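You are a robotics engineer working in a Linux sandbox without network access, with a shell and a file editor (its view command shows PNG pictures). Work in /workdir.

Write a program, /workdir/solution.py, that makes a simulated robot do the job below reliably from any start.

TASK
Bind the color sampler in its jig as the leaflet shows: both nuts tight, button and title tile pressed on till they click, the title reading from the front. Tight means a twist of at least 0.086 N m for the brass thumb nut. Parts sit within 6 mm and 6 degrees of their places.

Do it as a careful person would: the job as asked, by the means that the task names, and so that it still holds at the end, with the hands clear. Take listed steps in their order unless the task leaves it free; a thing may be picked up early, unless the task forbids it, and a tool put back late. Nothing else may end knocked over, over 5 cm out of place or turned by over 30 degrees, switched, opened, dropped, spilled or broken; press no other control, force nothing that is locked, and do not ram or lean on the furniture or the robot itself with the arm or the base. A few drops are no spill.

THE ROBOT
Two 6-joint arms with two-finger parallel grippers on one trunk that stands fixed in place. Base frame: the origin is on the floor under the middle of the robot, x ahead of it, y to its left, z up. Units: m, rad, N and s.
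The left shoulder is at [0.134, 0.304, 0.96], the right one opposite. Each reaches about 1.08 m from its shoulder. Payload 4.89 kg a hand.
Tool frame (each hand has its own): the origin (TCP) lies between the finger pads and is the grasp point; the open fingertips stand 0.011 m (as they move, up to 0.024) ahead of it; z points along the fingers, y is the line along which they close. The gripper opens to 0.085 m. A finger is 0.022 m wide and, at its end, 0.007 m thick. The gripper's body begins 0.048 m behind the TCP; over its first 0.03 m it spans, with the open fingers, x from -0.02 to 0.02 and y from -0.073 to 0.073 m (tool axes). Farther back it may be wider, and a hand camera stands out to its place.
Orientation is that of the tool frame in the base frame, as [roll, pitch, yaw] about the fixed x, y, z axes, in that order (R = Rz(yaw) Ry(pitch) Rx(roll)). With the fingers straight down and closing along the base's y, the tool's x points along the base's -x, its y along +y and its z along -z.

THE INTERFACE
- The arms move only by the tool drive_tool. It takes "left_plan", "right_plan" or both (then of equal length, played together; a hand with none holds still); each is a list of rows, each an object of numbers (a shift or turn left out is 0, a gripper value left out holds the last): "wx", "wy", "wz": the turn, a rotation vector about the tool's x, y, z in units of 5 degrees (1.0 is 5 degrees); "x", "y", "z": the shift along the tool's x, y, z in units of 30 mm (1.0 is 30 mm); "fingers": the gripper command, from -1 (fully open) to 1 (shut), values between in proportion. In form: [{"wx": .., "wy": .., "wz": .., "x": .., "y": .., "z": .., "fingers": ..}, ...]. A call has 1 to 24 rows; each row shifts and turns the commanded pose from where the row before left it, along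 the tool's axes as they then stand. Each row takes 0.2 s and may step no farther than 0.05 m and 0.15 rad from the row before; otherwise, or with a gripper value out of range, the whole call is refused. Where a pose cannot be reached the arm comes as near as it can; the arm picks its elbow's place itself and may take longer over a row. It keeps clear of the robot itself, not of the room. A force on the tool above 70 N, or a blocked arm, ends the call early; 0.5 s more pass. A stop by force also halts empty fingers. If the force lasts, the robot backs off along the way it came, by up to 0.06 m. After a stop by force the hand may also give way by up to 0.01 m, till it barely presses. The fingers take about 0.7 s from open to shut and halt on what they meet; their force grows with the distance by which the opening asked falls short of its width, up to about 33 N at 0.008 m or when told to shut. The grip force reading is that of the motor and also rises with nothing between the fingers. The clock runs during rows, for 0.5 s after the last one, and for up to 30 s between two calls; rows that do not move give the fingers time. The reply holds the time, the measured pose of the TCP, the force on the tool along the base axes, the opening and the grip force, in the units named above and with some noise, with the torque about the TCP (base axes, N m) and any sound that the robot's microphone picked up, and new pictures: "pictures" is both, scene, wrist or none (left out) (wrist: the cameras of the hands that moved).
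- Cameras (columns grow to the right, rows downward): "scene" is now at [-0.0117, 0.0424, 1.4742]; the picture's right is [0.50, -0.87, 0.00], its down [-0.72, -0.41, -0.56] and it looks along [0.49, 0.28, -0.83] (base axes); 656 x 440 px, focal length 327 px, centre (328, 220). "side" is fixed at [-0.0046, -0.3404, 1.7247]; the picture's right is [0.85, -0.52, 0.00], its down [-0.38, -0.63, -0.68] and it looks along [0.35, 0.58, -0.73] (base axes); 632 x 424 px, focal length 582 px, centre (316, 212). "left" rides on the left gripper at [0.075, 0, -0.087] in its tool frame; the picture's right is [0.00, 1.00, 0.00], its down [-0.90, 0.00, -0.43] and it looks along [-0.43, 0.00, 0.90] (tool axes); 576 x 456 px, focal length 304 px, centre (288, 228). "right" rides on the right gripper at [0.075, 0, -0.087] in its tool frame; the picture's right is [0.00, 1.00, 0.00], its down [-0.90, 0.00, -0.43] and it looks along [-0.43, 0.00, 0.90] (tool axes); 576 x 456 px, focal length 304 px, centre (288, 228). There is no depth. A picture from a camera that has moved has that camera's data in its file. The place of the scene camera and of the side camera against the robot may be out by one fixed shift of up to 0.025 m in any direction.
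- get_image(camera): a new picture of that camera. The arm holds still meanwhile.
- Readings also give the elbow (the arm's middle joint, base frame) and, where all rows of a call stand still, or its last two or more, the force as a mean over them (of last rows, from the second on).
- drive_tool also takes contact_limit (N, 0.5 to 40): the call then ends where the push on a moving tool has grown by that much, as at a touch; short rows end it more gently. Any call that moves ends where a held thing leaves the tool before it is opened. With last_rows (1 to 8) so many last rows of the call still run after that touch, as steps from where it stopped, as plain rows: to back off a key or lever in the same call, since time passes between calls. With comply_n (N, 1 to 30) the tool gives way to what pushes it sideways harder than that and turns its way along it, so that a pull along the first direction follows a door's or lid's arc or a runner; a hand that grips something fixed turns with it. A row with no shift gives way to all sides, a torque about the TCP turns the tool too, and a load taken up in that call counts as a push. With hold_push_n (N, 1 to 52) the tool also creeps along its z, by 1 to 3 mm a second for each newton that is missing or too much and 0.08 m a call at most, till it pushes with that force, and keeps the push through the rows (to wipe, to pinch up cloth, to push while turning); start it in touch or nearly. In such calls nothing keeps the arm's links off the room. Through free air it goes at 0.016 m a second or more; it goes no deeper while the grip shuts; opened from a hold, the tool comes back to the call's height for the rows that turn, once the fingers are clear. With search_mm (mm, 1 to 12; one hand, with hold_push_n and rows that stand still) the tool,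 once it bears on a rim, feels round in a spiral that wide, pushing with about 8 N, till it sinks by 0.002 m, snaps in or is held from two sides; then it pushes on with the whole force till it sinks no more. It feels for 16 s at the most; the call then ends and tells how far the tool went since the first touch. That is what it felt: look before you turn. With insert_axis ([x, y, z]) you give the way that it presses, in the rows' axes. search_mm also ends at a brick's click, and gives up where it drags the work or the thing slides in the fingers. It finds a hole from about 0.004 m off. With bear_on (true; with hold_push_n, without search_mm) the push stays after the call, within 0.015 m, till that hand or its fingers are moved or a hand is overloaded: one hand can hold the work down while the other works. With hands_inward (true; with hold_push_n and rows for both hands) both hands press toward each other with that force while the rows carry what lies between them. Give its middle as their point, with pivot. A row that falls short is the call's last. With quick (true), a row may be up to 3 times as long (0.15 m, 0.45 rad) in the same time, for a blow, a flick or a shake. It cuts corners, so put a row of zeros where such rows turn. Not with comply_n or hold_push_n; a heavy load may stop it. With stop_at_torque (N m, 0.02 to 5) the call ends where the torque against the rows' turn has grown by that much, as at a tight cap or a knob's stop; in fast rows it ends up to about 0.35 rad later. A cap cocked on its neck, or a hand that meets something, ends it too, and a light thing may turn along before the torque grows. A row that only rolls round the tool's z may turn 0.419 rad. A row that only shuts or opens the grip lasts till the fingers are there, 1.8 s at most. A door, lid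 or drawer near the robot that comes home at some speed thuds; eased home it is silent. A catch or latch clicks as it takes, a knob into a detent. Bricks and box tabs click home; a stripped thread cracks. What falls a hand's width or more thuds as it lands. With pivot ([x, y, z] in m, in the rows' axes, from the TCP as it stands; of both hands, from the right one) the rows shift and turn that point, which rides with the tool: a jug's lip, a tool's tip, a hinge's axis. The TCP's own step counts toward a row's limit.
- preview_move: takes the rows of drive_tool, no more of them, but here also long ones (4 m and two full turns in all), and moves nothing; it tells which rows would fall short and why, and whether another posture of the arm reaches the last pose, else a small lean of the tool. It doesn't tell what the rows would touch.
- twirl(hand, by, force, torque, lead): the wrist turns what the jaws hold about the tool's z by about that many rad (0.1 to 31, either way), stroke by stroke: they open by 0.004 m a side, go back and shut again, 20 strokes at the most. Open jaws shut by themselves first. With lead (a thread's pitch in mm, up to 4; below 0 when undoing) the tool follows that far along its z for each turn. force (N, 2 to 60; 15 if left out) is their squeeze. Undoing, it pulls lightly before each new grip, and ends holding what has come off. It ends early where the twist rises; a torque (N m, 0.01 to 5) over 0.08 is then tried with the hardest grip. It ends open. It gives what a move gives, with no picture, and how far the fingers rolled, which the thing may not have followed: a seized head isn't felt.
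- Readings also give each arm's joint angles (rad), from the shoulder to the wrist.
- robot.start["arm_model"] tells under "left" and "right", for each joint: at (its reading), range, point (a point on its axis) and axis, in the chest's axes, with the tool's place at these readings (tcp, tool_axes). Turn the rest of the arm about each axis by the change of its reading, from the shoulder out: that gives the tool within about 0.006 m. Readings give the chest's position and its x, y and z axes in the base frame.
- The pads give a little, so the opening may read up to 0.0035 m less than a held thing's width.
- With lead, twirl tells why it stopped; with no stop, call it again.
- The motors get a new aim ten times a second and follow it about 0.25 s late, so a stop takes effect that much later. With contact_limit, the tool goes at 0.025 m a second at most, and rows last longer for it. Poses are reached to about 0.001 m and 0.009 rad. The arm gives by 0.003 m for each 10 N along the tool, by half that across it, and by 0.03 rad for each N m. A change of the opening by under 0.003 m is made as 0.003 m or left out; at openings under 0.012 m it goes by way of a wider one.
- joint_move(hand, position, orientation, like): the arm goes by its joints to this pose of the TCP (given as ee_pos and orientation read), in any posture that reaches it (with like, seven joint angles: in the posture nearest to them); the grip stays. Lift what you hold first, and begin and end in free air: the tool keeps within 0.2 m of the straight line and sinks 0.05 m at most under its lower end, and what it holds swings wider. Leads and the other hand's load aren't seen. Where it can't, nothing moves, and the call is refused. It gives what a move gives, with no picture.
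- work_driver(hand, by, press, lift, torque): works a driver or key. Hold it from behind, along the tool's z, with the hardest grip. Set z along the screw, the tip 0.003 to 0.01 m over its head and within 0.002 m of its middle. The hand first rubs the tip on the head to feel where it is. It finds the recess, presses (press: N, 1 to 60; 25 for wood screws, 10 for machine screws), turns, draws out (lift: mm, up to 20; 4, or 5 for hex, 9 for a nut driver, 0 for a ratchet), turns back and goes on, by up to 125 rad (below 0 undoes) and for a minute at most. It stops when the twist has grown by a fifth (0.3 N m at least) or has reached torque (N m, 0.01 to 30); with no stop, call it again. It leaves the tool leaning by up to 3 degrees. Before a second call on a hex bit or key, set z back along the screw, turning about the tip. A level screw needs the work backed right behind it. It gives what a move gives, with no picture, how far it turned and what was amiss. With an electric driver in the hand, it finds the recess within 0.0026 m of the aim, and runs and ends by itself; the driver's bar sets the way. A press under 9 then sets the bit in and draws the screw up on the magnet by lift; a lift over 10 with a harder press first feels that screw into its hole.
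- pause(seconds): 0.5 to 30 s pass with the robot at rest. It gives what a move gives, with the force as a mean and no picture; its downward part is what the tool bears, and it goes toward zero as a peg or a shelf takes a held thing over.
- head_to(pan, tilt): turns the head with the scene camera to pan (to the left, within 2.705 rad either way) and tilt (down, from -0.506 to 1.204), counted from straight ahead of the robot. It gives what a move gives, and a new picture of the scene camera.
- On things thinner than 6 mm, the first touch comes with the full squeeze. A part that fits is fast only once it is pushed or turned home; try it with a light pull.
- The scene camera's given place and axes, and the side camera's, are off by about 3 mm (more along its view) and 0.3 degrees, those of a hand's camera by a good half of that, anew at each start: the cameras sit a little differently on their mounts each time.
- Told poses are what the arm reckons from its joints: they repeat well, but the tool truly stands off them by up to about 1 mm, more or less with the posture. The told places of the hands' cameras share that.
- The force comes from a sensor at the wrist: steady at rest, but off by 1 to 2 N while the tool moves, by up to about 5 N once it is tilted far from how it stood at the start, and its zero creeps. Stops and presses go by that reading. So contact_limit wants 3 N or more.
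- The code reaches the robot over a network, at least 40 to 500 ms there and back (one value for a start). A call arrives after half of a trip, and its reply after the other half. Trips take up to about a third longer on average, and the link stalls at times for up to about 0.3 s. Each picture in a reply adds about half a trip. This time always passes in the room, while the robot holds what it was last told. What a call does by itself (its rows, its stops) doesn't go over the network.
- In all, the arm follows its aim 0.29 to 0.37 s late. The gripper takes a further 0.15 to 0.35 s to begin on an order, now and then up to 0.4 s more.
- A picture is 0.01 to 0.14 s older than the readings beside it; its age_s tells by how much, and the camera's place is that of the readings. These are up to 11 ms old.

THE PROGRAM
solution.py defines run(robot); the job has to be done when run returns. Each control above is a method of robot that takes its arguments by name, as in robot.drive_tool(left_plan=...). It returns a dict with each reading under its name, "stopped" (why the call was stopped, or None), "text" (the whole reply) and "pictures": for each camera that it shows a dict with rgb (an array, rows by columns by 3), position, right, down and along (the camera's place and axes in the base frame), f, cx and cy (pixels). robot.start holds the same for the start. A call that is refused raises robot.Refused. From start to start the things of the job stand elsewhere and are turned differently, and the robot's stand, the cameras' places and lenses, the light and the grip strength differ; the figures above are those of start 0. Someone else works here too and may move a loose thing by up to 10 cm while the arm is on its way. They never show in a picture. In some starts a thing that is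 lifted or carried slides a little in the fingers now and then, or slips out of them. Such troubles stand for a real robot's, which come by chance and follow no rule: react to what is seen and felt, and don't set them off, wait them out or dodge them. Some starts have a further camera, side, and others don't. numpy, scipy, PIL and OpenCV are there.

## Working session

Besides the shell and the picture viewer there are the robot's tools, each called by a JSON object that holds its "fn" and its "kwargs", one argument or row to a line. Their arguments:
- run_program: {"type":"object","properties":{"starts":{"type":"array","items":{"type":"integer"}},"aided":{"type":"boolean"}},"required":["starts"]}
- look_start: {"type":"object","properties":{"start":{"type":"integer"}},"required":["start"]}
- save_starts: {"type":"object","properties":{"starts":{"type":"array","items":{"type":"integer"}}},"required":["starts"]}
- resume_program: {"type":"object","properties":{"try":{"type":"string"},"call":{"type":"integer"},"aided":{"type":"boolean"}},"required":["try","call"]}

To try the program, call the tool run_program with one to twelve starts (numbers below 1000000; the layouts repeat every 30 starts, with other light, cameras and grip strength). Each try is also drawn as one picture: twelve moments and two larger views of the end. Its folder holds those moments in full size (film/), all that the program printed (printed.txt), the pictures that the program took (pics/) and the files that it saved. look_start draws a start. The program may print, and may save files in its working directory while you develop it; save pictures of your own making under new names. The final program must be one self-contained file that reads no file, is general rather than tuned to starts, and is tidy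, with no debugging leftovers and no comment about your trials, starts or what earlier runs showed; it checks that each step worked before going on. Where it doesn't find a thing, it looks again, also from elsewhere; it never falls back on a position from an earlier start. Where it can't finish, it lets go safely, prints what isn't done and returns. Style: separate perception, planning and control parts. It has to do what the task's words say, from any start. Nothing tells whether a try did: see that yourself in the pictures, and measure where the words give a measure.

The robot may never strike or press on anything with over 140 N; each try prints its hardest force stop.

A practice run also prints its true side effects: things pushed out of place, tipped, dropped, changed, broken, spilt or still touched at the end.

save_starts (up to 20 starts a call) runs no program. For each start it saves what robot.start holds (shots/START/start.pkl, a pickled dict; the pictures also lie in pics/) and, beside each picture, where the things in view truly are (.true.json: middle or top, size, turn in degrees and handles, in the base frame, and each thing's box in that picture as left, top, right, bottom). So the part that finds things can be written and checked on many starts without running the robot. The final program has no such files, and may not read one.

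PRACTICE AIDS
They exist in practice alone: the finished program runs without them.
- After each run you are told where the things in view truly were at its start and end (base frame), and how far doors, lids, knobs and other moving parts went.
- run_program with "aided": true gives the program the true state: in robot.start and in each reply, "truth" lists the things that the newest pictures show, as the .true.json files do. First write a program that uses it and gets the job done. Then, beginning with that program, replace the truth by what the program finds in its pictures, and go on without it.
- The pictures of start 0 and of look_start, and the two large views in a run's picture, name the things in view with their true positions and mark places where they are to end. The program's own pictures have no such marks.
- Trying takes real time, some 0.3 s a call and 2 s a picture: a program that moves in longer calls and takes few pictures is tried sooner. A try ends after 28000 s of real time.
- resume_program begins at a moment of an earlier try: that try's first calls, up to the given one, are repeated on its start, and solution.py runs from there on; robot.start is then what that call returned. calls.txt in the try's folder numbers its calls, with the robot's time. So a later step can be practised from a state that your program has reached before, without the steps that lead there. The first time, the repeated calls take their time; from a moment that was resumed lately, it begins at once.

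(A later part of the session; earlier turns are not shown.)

```bash
cd /workdir && sed -n 1,290p dev/src/6_job.py
```

```text
# ======================================================================== control: the job

class Setback(Exception):
    """A try went wrong; the step can be tried again."""


@dataclass
class Load:
    """The part in the fingers: its width between them, its pose in the tool's frame, and where the tool took it."""
    kind: Kind
    width: float
    held: Pose
    origin: Pose


class Binder:
    """Finds, takes and fits the parts, and checks each step."""

    def __init__(self, robot):
        self.hand = Hand(robot)
        self.bench = self.palette = self.cover = self.load = None
        self.overviews = []
        self.surveys_made = 0
        self.fitted = []
        self.vacancy = None  # a place on a rack that a leaf has been taken from
        self.trail = []  # where a part that has slipped may lie
        self.misses = []  # the tool's poses of the grips that have failed in this step

    # ---------------------------------------------------------------- moving

    def check_load(self):
        if self.load and ('left the tool' in self.hand.stopped or self.hand.opening < 0.75 * self.load.width):
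            load, self.load = self.load, None
            self.trail = self.bench.trail(load.kind, self.hand.pose @ load.held, load.origin)
            raise Setback(f'the {load.kind.name} slipped out of the fingers')

    def move(self, *goals, step=40 * MM, **options):
        arrived = self.hand.move(*goals, step=min(step, 25 * MM) if self.load else step, **options)
        self.check_load()
        if not arrived:
            raise Setback(f'the arm fell short ({self.hand.stopped or "out of reach"})')

    def ease(self, goal):
        """A short move among the parts, which any touch ends."""
        self.move(goal, step=4 * MM, contact_limit=8)

    def go(self, goal):
        *way, above, _ = self.bench.route(self.hand.aim, goal)
        self.move(*way, above)
        if above.p[2] - goal.p[2] > 1 * MM:
            self.ease(goal)

    def rise(self):
        if self.hand.pose.p[2] < self.bench.travel_z - 3 * MM:
            self.move(self.hand.aim.at_height(self.bench.travel_z), step=12 * MM)

    def sink(self, depth, limit=3):
        free = self.hand.sink(depth, limit)
        self.check_load()
        return free

    def touch(self, point, heading, height):
        """Comes down on a point with the fingertips shut, feeling its way from this height above it."""
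        self.hand.set_opening(0.0)
        self.go(within_wrist(tool_pose(point + UP * (tip_reach(0.0) + height), heading)))
        if self.sink(height + 5 * MM):
            raise Setback('the fingertips met nothing')

    def release(self):
        width, self.load = self.load.width, None
        self.hand.set_opening(width + 12 * MM)

    # ---------------------------------------------------------------- finding

    def find_jig(self):
        """Finds the jig, feels its height, and measures its place together with the camera's seat."""
        hand = self.hand
        for y in SHOULDER[1] + np.array([0.03, 0.2, -0.15]):
            self.move(survey_pose(0.42, y))
            view = hand.look()
            self.palette = Palette(view, (0.28, y - 0.25), (0.6, y + 0.25))
            sightings = search(view, self.palette, JIG, (0.3, y - 0.25), (0.65, y + 0.25), TABLE_Z + 8 * MM, 0.55)
            if sightings:
                break
        else:
            raise Setback('the jig is not in sight')
        jig = sightings[0].pose.at_height(TABLE_Z + JIG_HEIGHT)
        views = []
        for *place, quarters in ((0, -30, 118, 1), (20, 0, 118, 2), (-40, 0, 118, 0), (68, 0, 85, 0), (0, 0, 80, 0)):
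            self.move(tool_pose(jig.apply(np.array(place) * MM), jig.heading + quarters * np.pi / 2))
            views.append(hand.look())
        hand.set_opening(20 * MM)
        self.ease(hand.aim.at_height(jig.p[2] + tip_reach(hand.opening) + 8 * MM))
        touched = not hand.sink(14 * MM, 4, 1 * MM)
        jig = jig.at_height(hand.pose.p[2] - tip_reach(hand.opening))
        self.move(hand.aim.shifted(UP * 60 * MM))
        hand.set_opening(FULL_OPENING)
        hand.mount, fit = calibrate(views, jig)
        jig = max(fit.pose, end_for_end(fit.pose), key=partial(post_evidence, views, self.palette))
        dbg('JIG', sightings[0].pose, sightings[0].score, 'mount', hand.mount * 1e3, fit, 'posts', post_evidence(views, self.palette, jig))  #DBG
        if not touched or fit.support < 0.6 or post_evidence(views, self.palette, jig) < 0.15:
            raise Setback('the jig could not be measured')
        self.bench = Bench(jig)

    def look_from(self, pose):
        """A picture from there, without the leaflet's drawings."""
        self.go(pose)
        if self.hand.opening < 60 * MM:
            self.hand.set_opening(FULL_OPENING)
        view = self.hand.look()
        view.hide(self.bench.leaflet_corners())
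        return view

    def survey(self):
        self.hand.set_opening(FULL_OPENING)
        self.overviews = [self.look_from(pose) for pose in self.bench.surveys(self.surveys_made)]
        self.surveys_made += 1

    def is_fitted(self, kind, part):
        return any(other is kind and np.linalg.norm(part.p - pose.p) < 4 * MM for other, pose in self.fitted)

    def sightings(self, kind):
        """The likely places of a part in the overviews, the surest and the nearest to the jig first."""
        bench, found = self.bench, []
        z = bench.table_z + kind.height + (RACK_HEIGHT if kind.plate else 0.0)
        for view in self.overviews:
            if kind is NUT:
                for side in (1, -1):
                    view.hide(bench.post_corners(side, 5 * MM))
            found += search(view, self.palette, kind, bench.low, bench.high, z)
        found.sort(key=lambda seen: 2 * np.linalg.norm(seen.pose.p - bench.jig.p) - seen.score)
        best = max((seen.score for seen in found), default=0.0)
        distinct = []
        for seen in found:
            apart = all(np.linalg.norm(seen.pose.p - other.pose.p) > 15 * MM for other in distinct)
            if apart and seen.score > 0.5 * best:
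                distinct.append(seen)
        dbg('sightings', kind.name, [(s.pose, round(s.score, 2)) for s in distinct])  #DBG
        return distinct[:7]

    def inspect(self, kind, part):
        """Measures a sighted part from close by. Gives its pose and the view from above, or None."""
        bench = self.bench
        if abs(wrap(part.heading - bench.jig.heading)) > np.pi / 2:
            part = end_for_end(part)
        for _ in range(3):
            first, second = bench.look_poses(kind, part)
            views = [self.look_from(first)]
            sightings = search(views[0], self.palette, kind, part.p - 35 * MM, part.p + 35 * MM, part.p[2], 0.15)
            if not sightings:
                return None
            views.append(self.look_from(second))
            fit = measure(views, self.palette, kind, sightings[0].pose, bench.table_z)
            known = recognised(views, self.palette, kind, fit)
            dbg('INSPECT', kind.name, round(sightings[0].score, 2), fit, known)  #DBG
            found = fit.pose if known else sightings[0].pose
            if not (known and kind.long) and abs(wrap(found.heading - part.heading)) > np.pi / 2:
                found = found if known and kind is TILE else end_for_end(found)
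            turned = kind.long and abs(wrap(found.heading - part.heading)) > 0.4
            if not turned and np.linalg.norm((found.p - part.p)[:2]) < 20 * MM:
                found = Pose.level(found.p, found.heading) if found.lean < LEVEL_ENOUGH else found
                return (found, views[0]) if known and not self.is_fitted(kind, found) else None
            part = found
        return None

    def locate(self, kind):
        """Looks for a part where one has just fallen, else over the whole bench."""
        for place in self.trail:
            found = self.inspect(kind, place)
            if found:
                self.trail = [found[0]]
                return found
        for round_ in range(3):
            if round_ or not self.overviews:
                self.survey()
            for sighting in self.sightings(kind):
                found = self.inspect(kind, sighting.pose)
                if found:
                    return found
        raise Setback(f'no {kind.name} was found')

    def seen_at(self, kind, place):
        """The pose of the part that stands at or near this place, or None."""
        views = [self.look_from(pose) for pose in self.bench.look_poses(kind, place)]
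        tilt = 0.03 if kind.plate else 0.0
        guesses = [place.shifted(UP * rise * MM) for rise in (0, 3, 6)]
        fit = best_fit(views, kind, guesses, [2 * MM, 2 * MM, 3 * MM, tilt, tilt, 0.03], (4, 3, 2, 1.5))
        # A spacer or a nut has the colour of what lies under it, so only its edges tell that it is there.
        known = recognised(views, self.palette, kind, fit, 0.0 if kind in (SPACER, NUT) else 0.08)
        dbg('SEEN', kind.name, fit, known, 'off', (fit.pose.p - place.p) * 1e3)  #DBG
        off = fit.pose.p - place.p
        return fit.pose if known and np.linalg.norm(off[:2]) < 4 * MM and off[2] > -2.5 * MM else None

    def on_posts(self, kind, seat):
        """The pose of a plate that lies on its seat or hangs on the posts above it, or None."""
        placed = self.seen_at(kind, seat)
        if placed is None:
            views = [self.look_from(pose) for pose in self.bench.look_poses(kind, seat)]
            fit = measure(views, self.palette, kind, seat, self.bench.table_z)
            dbg('SEEN high', kind.name, fit, recognised(views, self.palette, kind, fit), self.bench.threaded(kind, fit.pose))  #DBG
            if recognised(views, self.palette, kind, fit) and fit.pose.p[2] > seat.p[2] - 2.5 * MM:
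                placed, self.trail = fit.pose, [fit.pose]
        return placed if placed and self.bench.threaded(kind, placed) else None

    # ---------------------------------------------------------------- taking

    def close_on(self, kind, grip):
        """Goes down round the part and shuts the fingers in two stages, as their tips reach farther while closing."""
        hand, narrow = self.hand, grip.width + 4 * MM
        growth = tip_reach(narrow) - tip_reach(grip.opening)
        if not hand.sink(hand.pose.p[2] - grip.pose.p[2], 4) and growth > 1 * MM:
            hand.move(hand.aim.shifted(UP * growth))
        if grip.opening - narrow > 3 * MM:
            hand.set_opening(narrow)
        if hand.pose.p[2] - grip.pose.p[2] > 1.2 * MM:
            hand.sink(hand.pose.p[2] - grip.pose.p[2], 4, 0.8 * MM)
        hand.set_opening(0.0)
        if abs(hand.opening - grip.width) > 2 * MM + 0.05 * grip.width:
            hand.set_opening(grip.opening)
            raise Setback(f'the fingers missed the {kind.name}')

    def take(self, kind, part, grip):
        """Comes down on a measured part, makes sure that it is still there, and grips it."""
        hand = self.hand
        self.misses.append(grip.pose)
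        hand.set_opening(grip.opening)
        top = part.apply(kind.corners())[:, 2].max()
        self.go(grip.pose.at_height(top + tip_reach(grip.opening) + 8 * MM))
        fit = fit_outline([hand.look()], kind.outline, part, [2 * MM, 2 * MM, 0.3 * MM, 0, 0, 0.02 * (not kind.round)],
                          (4, 2, 1.5))
        shift = (fit.pose.p - part.p) * [1, 1, 0]
        dbg('HOVER', fit, shift * 1e3)  #DBG
        if fit.support < 0.5 or np.linalg.norm(shift) > 3 * MM:
            self.misses.pop()
            raise Setback(f'the {kind.name} is no longer where it was')
        hand.settle(np.zeros(3), grip.pose.p + shift, 1 * MM)
        self.close_on(kind, grip)
        held = hand.pose.inverse() @ fit.pose
        heading = 0.0 if kind.round else np.pi / 2 * round(held.heading / (np.pi / 2))
        squared = tool_pose([held.p[0], 0.0, held.p[2]], heading, held.split()[1])
        self.load, self.misses, self.trail = Load(kind, grip.width, squared, hand.pose), [], []
        dbg('HELD', held, squared)  #DBG
        for view in self.overviews:
            view.hide(part.apply(kind.corners() * 1.1))

    def planner(self, kind, part, view):
        return GripPlanner(self.bench, kind, part, partial(clutter, view, self.palette), self.misses)

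    def draw_flat(self, kind, part):
        """Draws a leaf flat that leans too steeply for the fingers to hold it; tells about where it then lies."""
        press, place = self.bench.slide(part)
        self.touch(press.p, press.heading, part.apply(kind.corners())[:, 2].max() - press.p[2] + 6 * MM)
        self.hand.drag((place.p - part.p) * [1, 1, 0], 4)
        self.rise()
        return place

    def lay_down(self, place):
        """Sets the held plate down at a rack, where it comes to lie flat."""
        self.rise()
        self.go(set_down_pose(self.load.held, place.shifted(UP * 25 * MM)))
        self.sink(25 * MM + RACK_HEIGHT)
        self.release()
        self.rise()

    def pick_plate(self, kind):
        """Takes a plate with the plain grip. One that leans or is hemmed in is first laid down better."""
        part, view = self.locate(kind)
        grip = self.planner(kind, part, view).plate_grip()
        for steep in (0.32, 0.37, 0.28, 0.32):
            if grip.plain:
                self.take(kind, part, grip)
                if kind.long and self.vacancy is None and self.bench.racked(part):
                    self.vacancy = part
                return
            drawn = kind.long and abs(roll_of(part)) > steep
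            if drawn:
                place = self.draw_flat(kind, part)
            else:
                place = self.vacancy or (self.bench.slide(part)[1] if leans(part) else part)
                self.take(kind, part, grip)
                self.lay_down(place)
            self.trail = [place, part]
            part, view = self.locate(kind)
            planner = self.planner(kind, part, view)
            grip = planner.plate_grip() if drawn or leans(part) else planner.plain_grip()
        raise Setback(f'the {kind.name} could not be laid flat')

    def pick_small(self, kind):
```

```bash
cd /workdir && sed -n 291,540p dev/src/6_job.py; cat dev/src/dropper.py; cat dev/brief.py
```

```text
        """Takes a small part with the most upright grip that the arm can reach."""
        part, view = self.locate(kind)
        for pitch in (0.0, MOST_PITCH / 2, MOST_PITCH):
            grip = self.planner(kind, part, view).small_grip(pitch)
            if self.hand.reaches(grip.pose.shifted(np.array([-3, 0, -3]) * MM)):
                return self.take(kind, part, grip)
        raise Setback(f'the {kind.name} is out of reach')

    def pick(self, kind):
        (self.pick_plate if kind.plate else self.pick_small)(kind)
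        self.rise()

    def watch_load(self):
        """Measures the part in the fingers anew; tells how far it had moved."""
        load = self.load
        fit = measure_held(self.hand.look(holding=True), load.kind, load.held)
        dbg('WATCH', fit)  #DBG
        if fit.support < 0.45:
            raise Setback(f'the {load.kind.name} cannot be made out in the fingers')
        moved = np.linalg.norm(fit.pose.apply(load.kind.corners()) - load.held.apply(load.kind.corners()), axis=1).max()
        load.held = fit.pose
        return moved

    def underside(self, along=0.0):
        """The point of the held part's underside that is to meet its place, in the tool's frame."""
        return self.load.held.apply([along, 0, -self.load.kind.height])

    def height_over(self, z, along=0.0):
        return self.hand.pose.apply(self.underside(along))[2] - z

    def hover(self, goal, along=0.0):
        """Brings the held part to the goal, looking at how it sits in the fingers before and after."""
        load, hand = self.load, self.hand

        def tool():
            return goal @ load.held.inverse()

        if np.linalg.norm((hand.pose.p - tool().p)[:2]) > 10 * MM:
            self.go(tool().at_height(max(self.bench.travel_z, tool().p[2] + 8 * MM)))
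        else:
            self.move(hand.aim.at_height(tool().p[2] + 5 * MM), step=8 * MM)
        self.watch_load()
        for _ in range(3):
            self.ease(tool())
            hand.settle(self.underside(along), goal.apply([along, 0, -load.kind.height]))
            self.check_load()
            if self.watch_load() < 0.6 * MM:
                return

    def lower(self, z, beyond, limit, along=0.0):
        """Lowers the held part below z, by beyond at most, circling where it catches; tells whether it got there."""
        for radius in (0.8, 1.2, 1.6, 1.0, None):
            self.sink(self.height_over(z - beyond, along), limit)
            dbg('GAP', self.height_over(z, along) * 1e3)  #DBG
            if radius and self.height_over(z, along) > 0:
                self.hand.circle(radius * MM, 3)
                self.check_load()
                self.watch_load()
            else:
                return self.height_over(z, along) <= 0

    def put_back(self):
        """Sets the part in the fingers down where it was taken."""
        self.rise()
        self.go(self.load.origin.shifted(UP * 15 * MM))
        self.sink(15 * MM, 4)
        self.release()

    # ---------------------------------------------------------------- fitting

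    def thread(self, seat):
        """Lowers the held plate over the posts to its seat and lets it go."""
        kind, tips, floor = self.load.kind, self.bench.post_tip(0)[2], seat.p[2] - PLATE
        along = kind.hole_along
        for _ in range(3):
            self.hover(seat.at_height(tips + PLATE + 3 * MM), along)
            if self.lower(tips - 3.5 * MM, 1.5 * MM, 3, along):
                self.lower(floor + GRIP_DEPTH + 1.5 * MM, 1.2 * MM, 4 if kind.long else 6, along)
            if self.height_over(floor, along) < GRIP_DEPTH + 4 * MM:
                self.sink(self.height_over(floor, along) - 0.8 * MM)
                dbg('FLOOR', self.height_over(floor, along) * 1e3)  #DBG
                self.release()
                self.rise()
                return
        raise Setback(f'the {kind.name} did not go over the posts')

    def tamp(self, kind, part):
        """Works a plate that hangs on the posts down them, with the fingertips between the posts."""
        self.touch(part.apply([kind.hole_along, 0, 0]), part.heading + np.pi / 2, 6 * MM)
        self.hand.circle(1 * MM, 5)
        self.rise()

    def stack(self, kind, level, tries):
        seat = self.bench.seat(kind, level)

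        def proud(part):
            return part.apply([kind.hole_along, 0, 0])[2] - seat.p[2]

        placed = self.on_posts(kind, seat) if tries else None
        if not placed:
            self.pick(kind)
            self.thread(seat)
            placed = self.on_posts(kind, seat)
        if placed and proud(placed) > 2 * MM:
            self.tamp(kind, placed)
            placed = self.on_posts(kind, seat)
        if not placed or proud(placed) > 2.3 * MM:
            raise Setback(f'the {kind.name} is not down on the stack')
        self.cover, self.bench.layers = placed, level + 1
        self.fitted.append((kind, placed))

    def nut_seat(self, side):
        return Pose.level(self.bench.post_tip(side), self.bench.jig.heading).at_height(self.cover.p[2] + NUT.height)

    def start_nut(self, side):
        """Sets the held nut on the post's tip."""
        tip = self.bench.post_tip(side)[2]
        for _ in range(3):
            self.hover(self.nut_seat(side).at_height(tip + NUT.height + 3 * MM))
            if self.lower(tip - 3 * MM, 3 * MM, 3):
                self.release()
                return
        raise Setback('the nut did not go on the post')

    def tighten(self, side):
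        """Turns the nut on the post until the twist has risen."""
        hand, seat = self.hand, self.nut_seat(side)
        grip = tool_pose(seat.p + UP * (tip_reach(NUT.width) - 5 * MM), seat.heading)
        for _ in range(6):
            hand.set_opening(NUT.width + 12 * MM)
            if np.linalg.norm(hand.pose.p - grip.p) > 15 * MM:
                self.go(grip.shifted(UP * 15 * MM))
            self.ease(grip)
            hand.settle(np.zeros(3), grip.p, 0.4 * MM)
            if hand.twirl(TIGHT_TORQUE):
                hand.set_opening(NUT.width + 12 * MM)
                self.rise()
                return
        raise Setback('the nut does not get tight')

    def screw_on(self, side, tries):
        seat = self.nut_seat(side)
        if not (tries and self.seen_at(NUT, seat)):
            self.pick(NUT)
            self.start_nut(side)
        self.tighten(side)
        placed = self.seen_at(NUT, seat)
        if placed is None or placed.p[2] - seat.p[2] > 2.5 * MM:
            raise Setback('the nut is not down on the cover')
        self.fitted.append((NUT, placed))

    def press(self):
        """Pushes harder and harder until the click is heard."""
        for force in (6, 12, 18, 24, 30, 36):
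            if self.hand.clicked:
                break
            self.hand.push(force)
        return self.hand.clicked

    def set_on(self, seat):
        """Lowers the held trim onto its catch, presses it if the hand stands upright, and lets it go."""
        bottom = seat.p[2] - self.load.kind.height
        for _ in range(3):
            self.hover(seat.shifted(UP * (STUD_HEIGHT + 3 * MM)))
            if self.lower(bottom + 3 * MM, 3 * MM, 4):
                if self.hand.pose.lean < LEVEL_ENOUGH:
                    self.press()
                self.release()
                self.rise()
                return
        raise Setback(f'the {self.load.kind.name} did not find its catch')

    def press_on(self, kind, along, tries):
        hand = self.hand
        hand.clicked &= tries > 0
        self.cover = self.seen_at(COVER, self.cover) or self.cover
        seat = Pose.level(self.cover.apply([along, 0, TRIM_RISE + kind.height]), self.cover.heading)
        if seat.R[0, 1] > 0:
            seat = end_for_end(seat)
        placed = self.seen_at(kind, seat) if tries else None
        if not hand.clicked and (not placed or tries % 2 == 0):
            self.pick(kind)
            self.set_on(seat)
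            placed = self.seen_at(kind, seat)
        if placed and not hand.clicked:
            self.touch(placed.p, self.cover.heading, 8 * MM)
            if not self.press():
                hand.circle(1 * MM, 8)
                self.press()
            self.rise()
            placed = self.seen_at(kind, seat)
        if not (placed and hand.clicked):
            raise Setback(f'the {kind.name} has not clicked into its place')
        self.fitted.append((kind, placed))

    # ---------------------------------------------------------------- the whole job

    def steps(self):
        yield 'find the jig', lambda tries: self.find_jig()
        for level, kind in enumerate(STACK):
            yield f'stack the {kind.name}', partial(self.stack, kind, level)
        for side, name in ((1, 'first'), (-1, 'second')):
            yield f'screw on the {name} nut', partial(self.screw_on, side)
        yield 'make sure of the first nut', lambda tries: self.tighten(1)
        yield 'press on the button', partial(self.press_on, BUTTON, STUD_ALONG)
        yield 'press on the title tile', partial(self.press_on, TILE, 0.0)

    def recover(self):
        """Empties the hand and lifts it; whatever was seen before may have moved."""
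        self.overviews = []
        try:
            if self.load:
                self.put_back()
        except Setback as setback:
            print(f'While putting a part back: {setback}.')
        if self.load:
            self.sink(0.1, 4)
            self.release()
        if self.hand.opening < 5 * MM:
            self.hand.set_opening(20 * MM)
        self.hand.move(self.hand.aim.at_height(max(self.hand.pose.p[2], TABLE_Z + 0.1)), step=12 * MM)

    def attempt(self, name, step):
        self.trail, self.misses = [], []
        for tries in range(8):
            dbg('=====', name, tries)  #DBG
            try:
                step(tries)
                return True
            except Setback as setback:
                print(f'Trying to {name}: {setback}.')
                dbg('SETBACK', name, setback, 't', self.hand.t)  #DBG
                self.recover()
        return False

    def withdraw(self):
        if self.bench:
            self.hand.move(*self.bench.route(self.hand.aim, self.bench.surveys(0)[0]))


def run(robot):
    binder = Binder(robot)
    steps = list(binder.steps())
    steps = globals().get('ONLY', lambda b, s: s)(binder, steps)  #DBG
    while steps and binder.attempt(*steps[0]):
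        steps.pop(0)
    binder.withdraw()
    print('Not done: ' + '; '.join(name for name, _ in steps) if steps else 'The sampler is bound.')


DROP_KINDS = None
def ONLY(b, steps):
    hand = b.hand
    rng = np.random.default_rng(int(abs(hand.pose.p[0]) * 1e5 + hand.robot.start['pictures']['left']['rgb'].mean() * 1e3))
    state = dict(armed=False)
    plain_hover, plain_drive = b.hover, hand._drive
    def hover(goal, along=0.0):
        state['armed'], state['due'] = state.get('due', False), False
        plain_hover(goal, along)
    def drive(poses, **options):
        if not (state['armed'] and len(poses) > 5 and b.load):
            return plain_drive(poses, **options)
        state['armed'] = False
        k = int(rng.integers(max(1, (len(poses) - 3) // 3), min(len(poses) - 1, 21)))
        poses = poses[:k + 3]
        rows = [hand._row(p, q) for p, q in zip([hand.aim] + poses, poses)]
        for row in rows[k - 1:]:
            row['fingers'] = float(np.clip(1 - 2 * (b.load.kind.width + 6 * MM) / FULL_OPENING, -1, 1))
        hand.aim = poses[-1]
        hand._call(hand.robot.drive_tool, left_plan=rows)
        dbg('DROPPED', b.load.kind.name, poses[min(k, len(poses) - 1)])
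        hand.stopped = 'left the tool'
        return False
    b.hover, hand._drive = hover, drive
    def wrapped(name, step):
        def f(tries):
            state['due'] = tries == 0
            step(tries)
        return name, f
    return [wrapped(*s) for s in steps]
import sys,re
# brief.py RUN first_regex [n lines]: a short trace of a run
L=open(f'/workdir/runs/{sys.argv[1]}/log.txt').read().splitlines(); v=-1; out=[]
for l in L:
    if l.startswith('  view'): v=int(l.split()[1])
    if l.startswith(('=====','INSPECT','SEEN','SETBACK','DROPPED','HELD','GAP','FLOOR','GRIP','RESCUE')):
        l=re.sub(r'Fit\(pose=|, count=\d+\)|>','',l); l=re.sub(r'(\d\.\d\d)\d+',r'\1',l); l=re.sub(r'\s+',' ',l).replace('support=','s').replace('stopped in row','row')
        if l.startswith('HELD'): l=l.split('<')[0]+l.split('<')[1]
        out.append((l[:115]+(f' v{v}' if l.startswith(('INSP','SEEN')) else '')))
if __name__=='__main__':
    a,b=int(sys.argv[2]),int(sys.argv[3]); step=-1
    for l in out:
        if l.startswith('=====') and l.endswith(' 0'): step+=1
        if a<=step<=b and (len(sys.argv)<5 or re.search(sys.argv[4],l)): print(l)
```

{"fn": "run_program", "kwargs": {
  "starts": [119,120,121,125],
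  "aided": true
}}

```text
start 119: the program ran to its end; ended at 1959 s after 986 calls; force stops 0; side effects: none; picture: runs/025_start119/film.png
truly, at the start (base frame, m): blue painted leaf middle [0.447, 0.583, 0.757], turned -89.0 degrees; cream spacer strip middle [0.36, 0.425, 0.755], turned -90.0 degrees; green painted leaf middle [0.338, 0.039, 0.757], turned -85.0 degrees; cream spacer strip middle [0.356, 0.365, 0.755], turned -88.0 degrees; yellow painted leaf middle [0.346, 0.619, 0.757], turned -105.0 degrees; cream spacer strip middle [0.368, 0.322, 0.755], turned -90.0 degrees; orange painted leaf middle [0.439, 0.02, 0.757], turned -99.0 degrees; cream spacer strip middle [0.362, 0.267, 0.755], turned -89.0 degrees; red painted leaf middle [0.543, 0.608, 0.757], turned -87.0 degrees; cream spacer strip middle [0.36, 0.205, 0.755], turned -90.0 degrees; black front cover middle [0.545, 0.03, 0.758], turned -90.0 degrees; brass thumb nut middle [0.556, 0.403, 0.745], turned 61.0 degrees; brass thumb nut middle [0.539, 0.497, 0.745], turned -99.0 degrees; title tile middle [0.457, 0.153, 0.744], turned -93.0 degrees; teal button middle [0.517, 0.18, 0.745], turned -62.0 degrees; black sample album middle [0.535, -0.373, 1.088], turned -90.0 degrees
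truly, at the end (base frame, m): blue painted leaf middle [0.489, 0.314, 0.756], turned -90.0 degrees; cream spacer strip middle [0.483, 0.388, 0.791], turned -89.0 degrees; green painted leaf middle [0.49, 0.314, 0.762], turned -90.0 degrees; cream spacer strip middle [0.49, 0.382, 0.769], turned 90.0 degrees; yellow painted leaf middle [0.49, 0.314, 0.768], turned -90.0 degrees; cream spacer strip middle [0.489, 0.382, 0.757], turned 90.0 degrees; orange painted leaf middle [0.49, 0.315, 0.774], turned -90.0 degrees; cream spacer strip middle [0.49, 0.382, 0.763], turned -90.0 degrees; red painted leaf middle [0.489, 0.314, 0.78], turned -90.0 degrees; cream spacer strip middle [0.49, 0.383, 0.775], turned -91.0 degrees; black front cover middle [0.545, 0.03, 0.758], turned -90.0 degrees; brass thumb nut middle [0.556, 0.403, 0.745], turned 61.0 degrees; brass thumb nut middle [0.539, 0.497, 0.745], turned -99.0 degrees; title tile middle [0.457, 0.153, 0.744], turned -93.0 degrees; teal button middle [0.517, 0.18, 0.745], turned -62.0 degrees; black sample album middle [0.535, -0.373, 1.088], turned -90.0 degrees
Trying to stack the blue leaf: the blue leaf slipped out of the fingers.
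Trying to stack the spacer: the spacer slipped out of the fingers.
Trying to stack the green leaf: the green leaf slipped out of the fingers.
Trying to stack the spacer: the spacer slipped out of the fingers.
Trying to stack the yellow leaf: the yellow leaf slipped out of the fingers.
Trying to stack the spacer: the spacer slipped out of the fingers.
Trying to stack the orange leaf: the orange leaf slipped out of the fingers.
Trying to stack the spacer: the spacer slipped out of the fingers.
Trying to stack the red leaf: the red leaf slipped out of the fingers.
Trying to stack the spacer: the spacer slipped out of the fingers.
Trying to stack the spacer: the arm fell short (stopped in row 17 (left hand): the force on the tool changed by as much as was asked; the commanded pose now lies on the row's line, as far along as the tool got).
Trying to stack the spacer: the fingers missed the spacer.
Trying to stack the spacer: the arm fell short (stopped in row 17 (left hand): the arm was blocked; the commanded pose is now the measured one).
Trying to stack the spacer: the arm fell short (stopped in row 12 (left hand): the force on the tool changed by as much as was asked; the commanded pose now lies on the row's line, as far along as the tool got).
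Trying to stack the spacer: the arm fell short (stopped in row 5 (left hand): the force on the tool changed by as much as was asked; the commanded pose now lies on the row's line, as far along as the tool got).
Trying to stack the spacer: the arm fell short (stopped in row 18 (left hand): the force on the tool changed by as much as was asked; the commanded pose now lies on the row's line, as far along as the tool got).
Trying to stack the spacer: the arm fell short (stopped in row 17 (left hand): the arm was blocked; the commanded pose is now the measured one).
Not done: stack the spacer; stack the front cover; screw on the first nut; screw on the second nut; make sure of the first nut; press on the button; press on the title tile

start 120: the program ran to its end; ended at 992 s after 472 calls; force stops 0; side effects: none; picture: runs/025_start120/film.png
truly, at the start (base frame, m): blue painted leaf middle [0.458, 0.635, 0.757], turned -84.0 degrees; cream spacer strip middle [0.36, 0.475, 0.755], turned -90.0 degrees; green painted leaf middle [0.367, 0.099, 0.757], turned -98.0 degrees; cream spacer strip middle [0.365, 0.428, 0.755], turned -96.0 degrees; yellow painted leaf middle [0.342, 0.669, 0.757], turned -95.0 degrees; cream spacer strip middle [0.359, 0.38, 0.755], turned -101.0 degrees; orange painted leaf middle [0.46, 0.072, 0.757], turned -89.0 degrees; cream spacer strip middle [0.355, 0.328, 0.755], turned -90.0 degrees; red painted leaf middle [0.546, 0.636, 0.757], turned -87.0 degrees; cream spacer strip middle [0.36, 0.244, 0.755], turned -95.0 degrees; black front cover middle [0.545, 0.08, 0.758], turned -90.0 degrees; brass thumb nut middle [0.551, 0.414, 0.745], turned -12.0 degrees; brass thumb nut middle [0.468, 0.484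, 0.745], turned -88.0 degrees; title tile middle [0.444, 0.224, 0.744], turned -106.0 degrees; teal button middle [0.563, 0.269, 0.745], turned -103.0 degrees; black sample album middle [0.535, -0.323, 1.088], turned -90.0 degrees
truly, at the end (base frame, m): blue painted leaf middle [0.49, 0.364, 0.756], turned -90.0 degrees; cream spacer strip middle [0.355, 0.475, 0.755], turned -93.0 degrees; green painted leaf middle [0.49, 0.364, 0.762], turned -90.0 degrees; cream spacer strip middle [0.49, 0.432, 0.763], turned -90.0 degrees; yellow painted leaf middle [0.405, 0.411, 0.743], turned -90.0 degrees; cream spacer strip middle [0.49, 0.432, 0.757], turned -90.0 degrees; orange painted leaf middle [0.46, 0.072, 0.757], turned -89.0 degrees; cream spacer strip middle [0.355, 0.328, 0.755], turned -90.0 degrees; red painted leaf middle [0.546, 0.636, 0.757], turned -87.0 degrees; cream spacer strip middle [0.567, 0.302, 0.746], turned -38.0 degrees; black front cover middle [0.545, 0.08, 0.758], turned -90.0 degrees; brass thumb nut middle [0.551, 0.414, 0.745], turned -12.0 degrees; brass thumb nut middle [0.467, 0.484, 0.745], turned -96.0 degrees; title tile middle [0.444, 0.224, 0.744], turned -106.0 degrees; teal button middle [0.567, 0.266, 0.745], turned -103.0 degrees; black sample album middle [0.535, -0.323, 1.088], turned -90.0 degrees
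Trying to stack the blue leaf: the blue leaf slipped out of the fingers.
Trying to stack the spacer: the spacer slipped out of the fingers.
Trying to stack the green leaf: the green leaf slipped out of the fingers.
Trying to stack the spacer: the fingers missed the spacer.
Trying to stack the spacer: the fingers missed the spacer.
Trying to stack the yellow leaf: the yellow leaf slipped out of the fingers.
Trying to stack the yellow leaf: the fingers missed the yellow leaf.
Trying to stack the yellow leaf: the fingers missed the yellow leaf.
Trying to stack the yellow leaf: the arm fell short (stopped in row 20 (left hand): the force on the tool changed by as much as was asked; the commanded pose now lies on the row's line, as far along as the tool got).
Trying to stack the yellow leaf: the arm fell short (stopped in row 20 (left hand): the force on the tool changed by as much as was asked; the commanded pose now lies on the row's line, as far along as the tool got).
Trying to stack the yellow leaf: the arm fell short (stopped in row 19 (left hand): the force on the tool changed by as much as was asked; the commanded pose now lies on the row's line, as far along as the tool got).
Trying to stack the yellow leaf: the arm fell short (stopped in row 20 (left hand): the force on the tool changed by as much as was asked; the commanded pose now lies on the row's line, as far along as the tool got).
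Trying to stack the yellow leaf: the arm fell short (stopped in row 19 (left hand): the force on the tool changed by as much as was asked; the commanded pose now lies on the row's line, as far along as the tool got).
Not done: stack the yellow leaf; stack the spacer; stack the orange leaf; stack the spacer; stack the red leaf; stack the spacer; stack the front cover; screw on the first nut; screw on the second nut; make sure of the first nut; press on the button; press on the title tile

start 121: the program ran to its end; ended at 559 s after 307 calls; force stops 0; side effects: none; picture: runs/025_start121/film.png
truly, at the start (base frame, m): blue painted leaf middle [0.458, 0.6, 0.757], turned -93.0 degrees; cream spacer strip middle [0.361, 0.438, 0.755], turned -86.0 degrees; green painted leaf middle [0.351, 0.039, 0.757], turned -94.0 degrees; cream spacer strip middle [0.361, 0.36, 0.755], turned -91.0 degrees; yellow painted leaf middle [0.356, 0.593, 0.757], turned -94.0 degrees; cream spacer strip middle [0.359, 0.316, 0.755], turned -88.0 degrees; orange painted leaf middle [0.451, 0.033, 0.757], turned -96.0 degrees; cream spacer strip middle [0.358, 0.26, 0.755], turned -94.0 degrees; red painted leaf middle [0.545, 0.6, 0.757], turned -90.0 degrees; cream spacer strip middle [0.357, 0.194, 0.755], turned -89.0 degrees; black front cover middle [0.545, 0.03, 0.758], turned -90.0 degrees; brass thumb nut middle [0.505, 0.433, 0.745], turned -86.0 degrees; brass thumb nut middle [0.422, 0.415, 0.745], turned -63.0 degrees; title tile middle [0.43, 0.156, 0.744], turned -84.0 degrees; teal button middle [0.424, 0.229, 0.745], turned -123.0 degrees; green sample album middle [0.539, -0.329, 1.122], turned -90.0 degrees
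truly, at the end (base frame, m): blue painted leaf middle [0.492, 0.315, 0.756], turned -88.0 degrees; cream spacer strip middle [0.361, 0.438, 0.755], turned -86.0 degrees; green painted leaf middle [0.407, 0.282, 0.749], turned -88.0 degrees; cream spacer strip middle [0.491, 0.383, 0.757], turned -88.0 degrees; yellow painted leaf middle [0.356, 0.593, 0.757], turned -94.0 degrees; cream spacer strip middle [0.359, 0.316, 0.755], turned -88.0 degrees; orange painted leaf middle [0.451, 0.033, 0.757], turned -96.0 degrees; cream spacer strip middle [0.358, 0.256, 0.755], turned -90.0 degrees; red painted leaf middle [0.545, 0.6, 0.757], turned -90.0 degrees; cream spacer strip middle [0.348, 0.193, 0.755], turned -78.0 degrees; black front cover middle [0.545, 0.03, 0.758], turned -90.0 degrees; brass thumb nut middle [0.505, 0.433, 0.745], turned -86.0 degrees; brass thumb nut middle [0.422, 0.415, 0.745], turned -63.0 degrees; title tile middle [0.43, 0.156, 0.744], turned -84.0 degrees; teal button middle [0.386, 0.223, 0.745], turned -157.0 degrees; green sample album middle [0.539, -0.329, 1.122], turned -90.0 degrees
Trying to stack the blue leaf: the blue leaf slipped out of the fingers.
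Trying to stack the spacer: the spacer slipped out of the fingers.
Trying to stack the spacer: the fingertips met nothing.
Trying to stack the green leaf: the green leaf slipped out of the fingers.
Trying to stack the green leaf: the fingers missed the green leaf.
Trying to stack the green leaf: the fingers missed the green leaf.
Trying to stack the green leaf: the fingers missed the green leaf.
Trying to stack the green leaf: the fingers missed the green leaf.
Trying to stack the green leaf: the fingers missed the green leaf.
Trying to stack the green leaf: the fingers missed the green leaf.
Trying to stack the green leaf: the fingers missed the green leaf.
Not done: stack the green leaf; stack the spacer; stack the yellow leaf; stack the spacer; stack the orange leaf; stack the spacer; stack the red leaf; stack the spacer; stack the front cover; screw on the first nut; screw on the second nut; make sure of the first nut; press on the button; press on the title tile

start 125: the program ran to its end; ended at 2241 s after 1056 calls; force stops 0; side effects: none; picture: runs/025_start125/film.png
truly, at the start (base frame, m): blue painted leaf middle [0.429, 0.615, 0.757], turned -88.0 degrees; cream spacer strip middle [0.36, 0.425, 0.755], turned -90.0 degrees; green painted leaf middle [0.346, 0.029, 0.757], turned -91.0 degrees; cream spacer strip middle [0.356, 0.368, 0.755], turned -93.0 degrees; yellow painted leaf middle [0.322, 0.577, 0.756], turned -88.0 degrees; cream spacer strip middle [0.356, 0.312, 0.755], turned -93.0 degrees; orange painted leaf middle [0.438, 0.011, 0.757], turned -97.0 degrees; cream spacer strip middle [0.36, 0.257, 0.755], turned -100.0 degrees; red painted leaf middle [0.545, 0.6, 0.757], turned -90.0 degrees; cream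 spacer strip middle [0.357, 0.197, 0.755], turned -86.0 degrees; black front cover middle [0.545, 0.03, 0.758], turned -90.0 degrees; brass thumb nut middle [0.41, 0.472, 0.745], turned -108.0 degrees; brass thumb nut middle [0.482, 0.46, 0.745], turned -121.0 degrees; title tile middle [0.43, 0.14, 0.744], turned -55.0 degrees; teal button middle [0.563, 0.277, 0.745], turned -100.0 degrees; black sample album middle [0.527, -0.253, 1.083], turned -90.0 degrees
truly, at the end (base frame, m): blue painted leaf middle [0.492, 0.315, 0.756], turned -88.0 degrees; cream spacer strip middle [0.49, 0.383, 0.775], turned -90.0 degrees; green painted leaf middle [0.491, 0.315, 0.762], turned -89.0 degrees; cream spacer strip middle [0.491, 0.383, 0.769], turned -90.0 degrees; yellow painted leaf middle [0.49, 0.315, 0.768], turned -90.0 degrees; cream spacer strip middle [0.491, 0.383, 0.757], turned 91.0 degrees; orange painted leaf middle [0.491, 0.315, 0.774], turned -90.0 degrees; cream spacer strip middle [0.49, 0.383, 0.763], turned -89.0 degrees; red painted leaf middle [0.491, 0.315, 0.78], turned -90.0 degrees; cream spacer strip middle [0.49, 0.383, 0.781], turned -90.0 degrees; black front cover middle [0.491, 0.315, 0.787], turned -90.0 degrees; brass thumb nut middle [0.509, 0.383, 0.792], turned -173.0 degrees; brass thumb nut middle [0.471, 0.383, 0.792], turned -165.0 degrees; title tile middle [0.491, 0.315, 0.791], turned -89.0 degrees; teal button middle [0.491, 0.257, 0.792], turned -21.0 degrees; black sample album middle [0.527, -0.253, 1.083], turned -90.0 degrees
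Trying to stack the blue leaf: the blue leaf slipped out of the fingers.
Trying to stack the spacer: the spacer slipped out of the fingers.
Trying to stack the green leaf: the green leaf slipped out of the fingers.
Trying to stack the spacer: the spacer slipped out of the fingers.
Trying to stack the yellow leaf: the yellow leaf slipped out of the fingers.
Trying to stack the spacer: the spacer slipped out of the fingers.
Trying to stack the orange leaf: the orange leaf slipped out of the fingers.
Trying to stack the spacer: the spacer slipped out of the fingers.
Trying to stack the red leaf: the red leaf slipped out of the fingers.
Trying to stack the spacer: the spacer slipped out of the fingers.
Trying to stack the front cover: the front cover slipped out of the fingers.
Trying to screw on the first nut: the nut slipped out of the fingers.
Trying to screw on the second nut: the nut slipped out of the fingers.
Trying to press on the button: the button slipped out of the fingers.
Trying to press on the title tile: the title tile slipped out of the fingers.
The sampler is bound.
```

```bash
cd /workdir && python3 dev/brief.py 025_start121 2 4 | head -70; echo; python3 dev/brief.py 025_start120 4 6 | head -70
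```

```text
===== stack the spacer 0
INSPECT spacer 0.83 <[360.41 360.5 756.85] h88.72 lean[ 1.41 -0.9 ], s0.92 True v30
HELD [-0.08 -0.2 14.49] h0.31 lean[ 0.09 -0.11] 
DROPPED spacer <[489.02 382.9 836.71] h89.94 lean[ 0.11 -0.09]
SETBACK stack the spacer the spacer slipped out of the fingers t 207.6
===== stack the spacer 1
SEEN spacer <[488.93 383.5 755.7 ] h90.17 lean[-0.12 -0.05], s0.35 False off [-0.10 0.64 -2.01] v33
SEEN high spacer <[489.42 383.54 781.57] h90.11 lean[-1.44 10.38], s0.89 True True v35
SETBACK stack the spacer the fingertips met nothing t 231.8
===== stack the spacer 2
SEEN spacer <[489.42 383.61 758.89] h89.58 lean[-0.15 0.02], s0.94 True off [0.37 0.75 1.18] v37
===== stack the green leaf 0
INSPECT green leaf 0.99 <[349.89 39.22 756.02] h85.71 lean[0.05 0.05], s0.93 True v42
HELD [-0.33 0.34 13.12] h-0.08 lean[ 0.09 -0. ] 
DROPPED green leaf <[478.19 293.96 836.75] h89.61 lean[-0. -0.08]
SETBACK stack the green leaf the green leaf slipped out of the fingers t 287.5
===== stack the green leaf 1
SEEN green leaf <[488.29 315.46 759.07] h89.42 lean[-1. -1.21], s0.46 False off [-0.67 0.60 -1.64 ] v45
SEEN high green leaf <[477.89 293.97 760.96] h89.29 lean[-0.04 0.14], s0.89 True False v47
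INSPECT green leaf 0.99 <[477.93 293.76 761. ] h89.34 lean[-0.01 -0.25], s0.90 True v49
GRIP [(1.5, array([0., 0.]), np.float64(0.05)), (1.5, array([0., 0.]), np.float64(0.05)), (3.8, array([ 0.01, -0. ]
SETBACK stack the green leaf the fingers missed the green leaf t 324.5
===== stack the green leaf 2
SEEN green leaf <[489.6 315.38 759.27] h90.17 lean[-1.22 -2.4 ], s0.43 False off [ 0.63 0.52 -1.44] v52
SEEN high green leaf <[480.52 291.79 735.69] h-80.89 lean[-12.76 84.23], s0.70 False False v54
INSPECT green leaf 0.84 <[449.46 292.93 756.19] h99.02 lean[ 1.41 -15.82], s0.90 True v56
INSPECT green leaf 0.92 <[449.82 292.98 755.91] h99.00 lean[ 1.28 -15.64], s0.91 True v58
GRIP [(9.1, array([-0. , -0.00]), np.float64(0.05)), (9.1, array([-0. , -0.00]), np.float64(0.05)), (11.2, array([-
SETBACK stack the green leaf the fingers missed the green leaf t 370.1
===== stack the green leaf 3
SEEN green leaf <[490.62 315.15 759.3 ] h90.85 lean[-0.98 -0.9 ], s0.56 False off [ 1.65 0.29 -1.41] v61
SEEN high green leaf <[434.16 288.13 751.69] h100.41 lean[ 1.43 -14.72], s0.91 True False v63
INSPECT green leaf 0.9 <[434.2 288.23 751.3 ] h100.48 lean[ 1.17 -14.61], s0.98 True v65
GRIP [(11.7, array([-0. , -0.00]), np.float64(0.05)), (11.7, array([-0. , -0.00]), np.float64(0.05)), (13.7, array(
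SETBACK stack the green leaf the fingers missed the green leaf t 405.9
===== stack the green leaf 4
SEEN green leaf <[490.66 315.09 760.34] h91.08 lean[-0.43 0.6 ], s0.61 False off [ 1.68 0.23 -0.37] v68
SEEN high green leaf <[491.4 314.98 755.11] h91.49 lean[0.17 0.22], s0.85 False True v70
INSPECT green leaf 0.97 <[430.72 287.32 749.65] h94.75 lean[ 0.05 -12.95], s0.97 True v72
GRIP [(17.9, array([-0. , -0.00]), np.float64(0.05)), (14.0, array([-0.01, -0.00]), np.float64(0.05)), (14.1, array
SETBACK stack the green leaf the fingers missed the green leaf t 440.3
===== stack the green leaf 5
SEEN green leaf <[489.85 315.24 759.31] h90.11 lean[-0.96 -0.33], s0.50 False off [ 0.88 0.38 -1.40] v75
SEEN high green leaf <[491.13 315.07 755.48] h91.46 lean[0.46 0.4 ], s0.85 False True v77
INSPECT green leaf 0.92 <[420.62 286.16 749.25] h94.81 lean[ 1.77 -13.32], s0.85 True v79
GRIP [(11.9, array([ 0. , -0.00]), np.float64(0.05)), (8.4, array([ 0.06, -0.00]), np.float64(0.05)), (11.9, array(
SETBACK stack the green leaf the fingers missed the green leaf t 479.1
===== stack the green leaf 6
SEEN green leaf <[489.91 314.97 759.67] h90.19 lean[-0.76 -0.02], s0.47 False off [ 0.94 0.11 -1.04] v82
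SEEN high green leaf <[486.88 320.47 781.68] h-89.91 lean[-0.36 -0.28], s0.56 False False v84
INSPECT green leaf 0.96 <[407.1 281.69 748.5 ] h91.64 lean[-0.81 8.49], s0.83 True v86
GRIP [(12.5, array([-0. , 0.00]), np.float64(0.05)), (10.6, array([-0.05, 0.00]), np.float64(0.05)), (11.9, array([
SETBACK stack the green leaf the fingers missed the green leaf t 515.5
===== stack the green leaf 7
SEEN green leaf <[489.86 314.9 759.51] h90.19 lean[-0.83 0.25], s0.46 False off [ 0.89 0.04 -1.20] v89
SEEN high green leaf <[491.16 315.03 756.15] h91.54 lean[0.99 1.12], s0.80 False True v91
INSPECT green leaf 0.96 <[406.19 281.47 748.25] h91.71 lean[-1.87 5.45], s0.81 True v93
GRIP [(11.7, array([-0. , 0.00]), np.float64(0.05)), (11.7, array([-0. , 0.00]), np.float64(0.05)), (12.9, array([-
SETBACK stack the green leaf the fingers missed the green leaf t 552.4

===== stack the spacer 0
INSPECT spacer 0.89 <[556.28 296.84 747.96] h142.51 lean[ 0.42 12.97], s0.98 True v72
GRIP [(8.5, array([0.00, 0.00]), np.float64(0.05)), (8.5, array([0.00, 0.00]), np.float64(0.05)), (9.0, array([0.00
SETBACK stack the spacer the fingers missed the spacer t 536.3
===== stack the spacer 1
SEEN spacer <[489.76 432.65 760.86] h90.24 lean[-0.28 -0.6 ], s0.65 False off [ 0.48 -0.16 -2.89] v75
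SEEN high spacer <[489.6 432.96 761.65] h90.27 lean[-4.63 -0.14], s0.61 False True v77
INSPECT spacer 0.9 <[562.25 305.32 747.77] h142.06 lean[ 0.09 11.64], s1.0 True v82
GRIP [(13.9, array([0. , 0.00]), np.float64(0.05)), (7.3, array([0.00, 0.02 ]), np.float64(0.02)), (10.2, array([0.
SETBACK stack the spacer the fingers missed the spacer t 604.6
===== stack the spacer 2
SEEN spacer <[489.83 432.82 761.2 ] h90.08 lean[-0.36 0.22], s0.67 False off [ 0.55 0.00 -2.55] v85
SEEN high spacer <[489.66 432.91 761.96] h90.26 lean[-4.82 -1.23], s0.61 False True v87
INSPECT spacer 0.86 <[364.38 428.65 756.85] h84.35 lean[ 1.43 -0.7 ], s0.97 True v93
GRIP [(0.0, array([0., 0.]), np.float64(0.05)), (0.0, array([0., 0.]), np.float64(0.05)), (4.5, array([ 0. , -0.02]
HELD [-0.46 0.15 13.81] h-0.08 lean[-0.03 0.11] 
GAP -1.52
GAP -0.72
FLOOR 2.37
SEEN spacer <[489.62 432.6 764.49] h90.08 lean[-0.12 -0.28], s0.95 True off [ 0.34 -0.21 0.74 ] v98
===== stack the yellow leaf 0
INSPECT yellow leaf 0.77 <[341.79 668.65 756.18] h85.14 lean[ 0.19 -0.46], s0.98 True v100
HELD [ 0.04 -0.09 14.93] h-0.37 lean[-0.03 -0.17] 
DROPPED yellow leaf <[478.73 386.41 836.76] h89.63 lean[0.16 0.03]
SETBACK stack the yellow leaf the yellow leaf slipped out of the fingers t 741.8
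===== stack the yellow leaf 1
SEEN yellow leaf <[489.24 364.5 763.45] h89.59 lean[-1.63 -3.19], s0.58 False off [-0.01 -0.31 -3.29] v103
SEEN high yellow leaf <[489.68 364.37 761.11] h89.93 lean[ 0.07 -0.11], s0.79 False True v105
INSPECT yellow leaf 0.54 <[425.54 410.34 748.8 ] h86.39 lean[ -0.82 -13.92], s1.0 True v108
INSPECT yellow leaf 0.69 <[425.76 410.24 749.15] h86.38 lean[ -0.7 -13.84], s0.99 True v110
GRIP [(16.4, array([ 0. , -0.00]), np.float64(0.05)), (9.7, array([ 0.06, -0.00]), np.float64(0.05)), (16.4, array(
SETBACK stack the yellow leaf the fingers missed the yellow leaf t 796.4
===== stack the yellow leaf 2
SEEN yellow leaf <[487.89 364.35 773.54] h89.49 lean[-1.57 -0.07], s0.71 False off [-1.36 -0.46 6.78] v113
SEEN high yellow leaf <[489.75 364.4 761.1 ] h89.90 lean[-0.11 -0.23], s0.80 False True v115
INSPECT yellow leaf 0.89 <[404.18 410.39 741.63] h90.01 lean[-0.13 -0.68], s0.88 True v117
INSPECT yellow leaf 0.91 <[404.34 410.5 741.78] h89.99 lean[-0.06 -1.4 ], s0.85 True v119
GRIP [(16.8, array([0., 0.]), np.float64(0.05)), (14.0, array([-0.01, 0. ]), np.float64(0.05)), (14.3, array([0.03,
SETBACK stack the yellow leaf the fingers missed the yellow leaf t 845.7
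===== stack the yellow leaf 3
SEEN yellow leaf <[489.65 364.55 761.07] h89.92 lean[-0.01 -0.22], s0.81 False off [ 0.40 -0.26 -5.68] v122
SEEN high yellow leaf <[489.68 364.45 760.88] h89.97 lean[-0.12 -0.1 ], s0.82 False True v124
INSPECT yellow leaf 0.9 <[404.34 410.34 741.41] h89.99 lean[-0.32 -0.25], s0.90 True v126
GRIP [(17.1, array([0., 0.]), np.float64(0.05)), (14.6, array([0.03, 0. ]), np.float64(0.05)), (14.6, array([-0.03,
SETBACK stack the yellow leaf the arm fell short (row 20 (left hand): the force on the tool changed by as much as w
===== stack the yellow leaf 4
SEEN yellow leaf <[489.49 364.5 761.33] h89.95 lean[ 0.1 -0.19], s0.84 False off [ 0.24 -0.31 -5.42] v128
SEEN high yellow leaf <[489.65 364.63 761.07] h89.94 lean[ 0.08 -0.07], s0.81 False True v130
INSPECT yellow leaf 0.9 <[404.38 410.47 741.92] h90.00 lean[ 0.2 -1.39], s0.85 True v132
GRIP [(16.7, array([0., 0.]), np.float64(0.05)), (14.2, array([-0.03, 0. ]), np.float64(0.05)), (14.5, array([0.05,
SETBACK stack the yellow leaf the arm fell short (row 20 (left hand): the force on the tool changed by as much as w
===== stack the yellow leaf 5
SEEN yellow leaf <[489.32 364.45 763.39] h89.73 lean[-1.81 1.05], s0.64 False off [ 0.06 -0.36 -3.36 ] v134
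SEEN high yellow leaf <[489.48 364.51 760.93] h89.96 lean[ 0.03 -0.36], s0.83 False True v136
INSPECT yellow leaf 0.9 <[404.31 410.54 742.25] h90.02 lean[ 0.29 -1.52], s0.84 True v138
GRIP [(16.5, array([0., 0.]), np.float64(0.05)), (14.3, array([0.05, 0. ]), np.float64(0.05)), (14.4, array([-0.05,
SETBACK stack the yellow leaf the arm fell short (row 19 (left hand): the force on the tool changed by as much as w
===== stack the yellow leaf 6
SEEN yellow leaf <[489.59 364.34 761.28] h89.98 lean[ 0.15 -0.35], s0.82 False off [ 0.34 -0.47 -5.46] v140
SEEN high yellow leaf <[489.62 364.5 761.53] h90.01 lean[ 0.25 -0.2 ], s0.85 False True v142
INSPECT yellow leaf 0.9 <[404.33 410.4 741.11] h90.00 lean[-0.45 -0.5 ], s0.89 True v144
GRIP [(17.3, array([0., 0.]), np.float64(0.05)), (15.1, array([-0.05, 0. ]), np.float64(0.05)), (15.3, array([ 0.06
SETBACK stack the yellow leaf the arm fell short (row 20 (left hand): the force on the tool changed by as much as w
===== stack the yellow leaf 7
SEEN yellow leaf <[489.7 364.56 760.91] h89.92 lean[-0.02 -0.25], s0.82 False off [ 0.44 -0.25 -5.84] v146
SEEN high yellow leaf <[489.99 364.5 761.11] h89.95 lean[ 0.05 -0.09], s0.82 False True v148
INSPECT yellow leaf 0.9 <[404.34 410.44 741.74] h89.99 lean[-0.08 -1.44], s0.86 True v150
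GRIP [(16.9, array([0., 0.]), np.float64(0.05)), (14.9, array([0.06, 0. ]), np.float64(0.05)), (15.0, array([-0.06,
SETBACK stack the yellow leaf the arm fell short (row 19 (left hand): the force on the tool changed by as much as w
```

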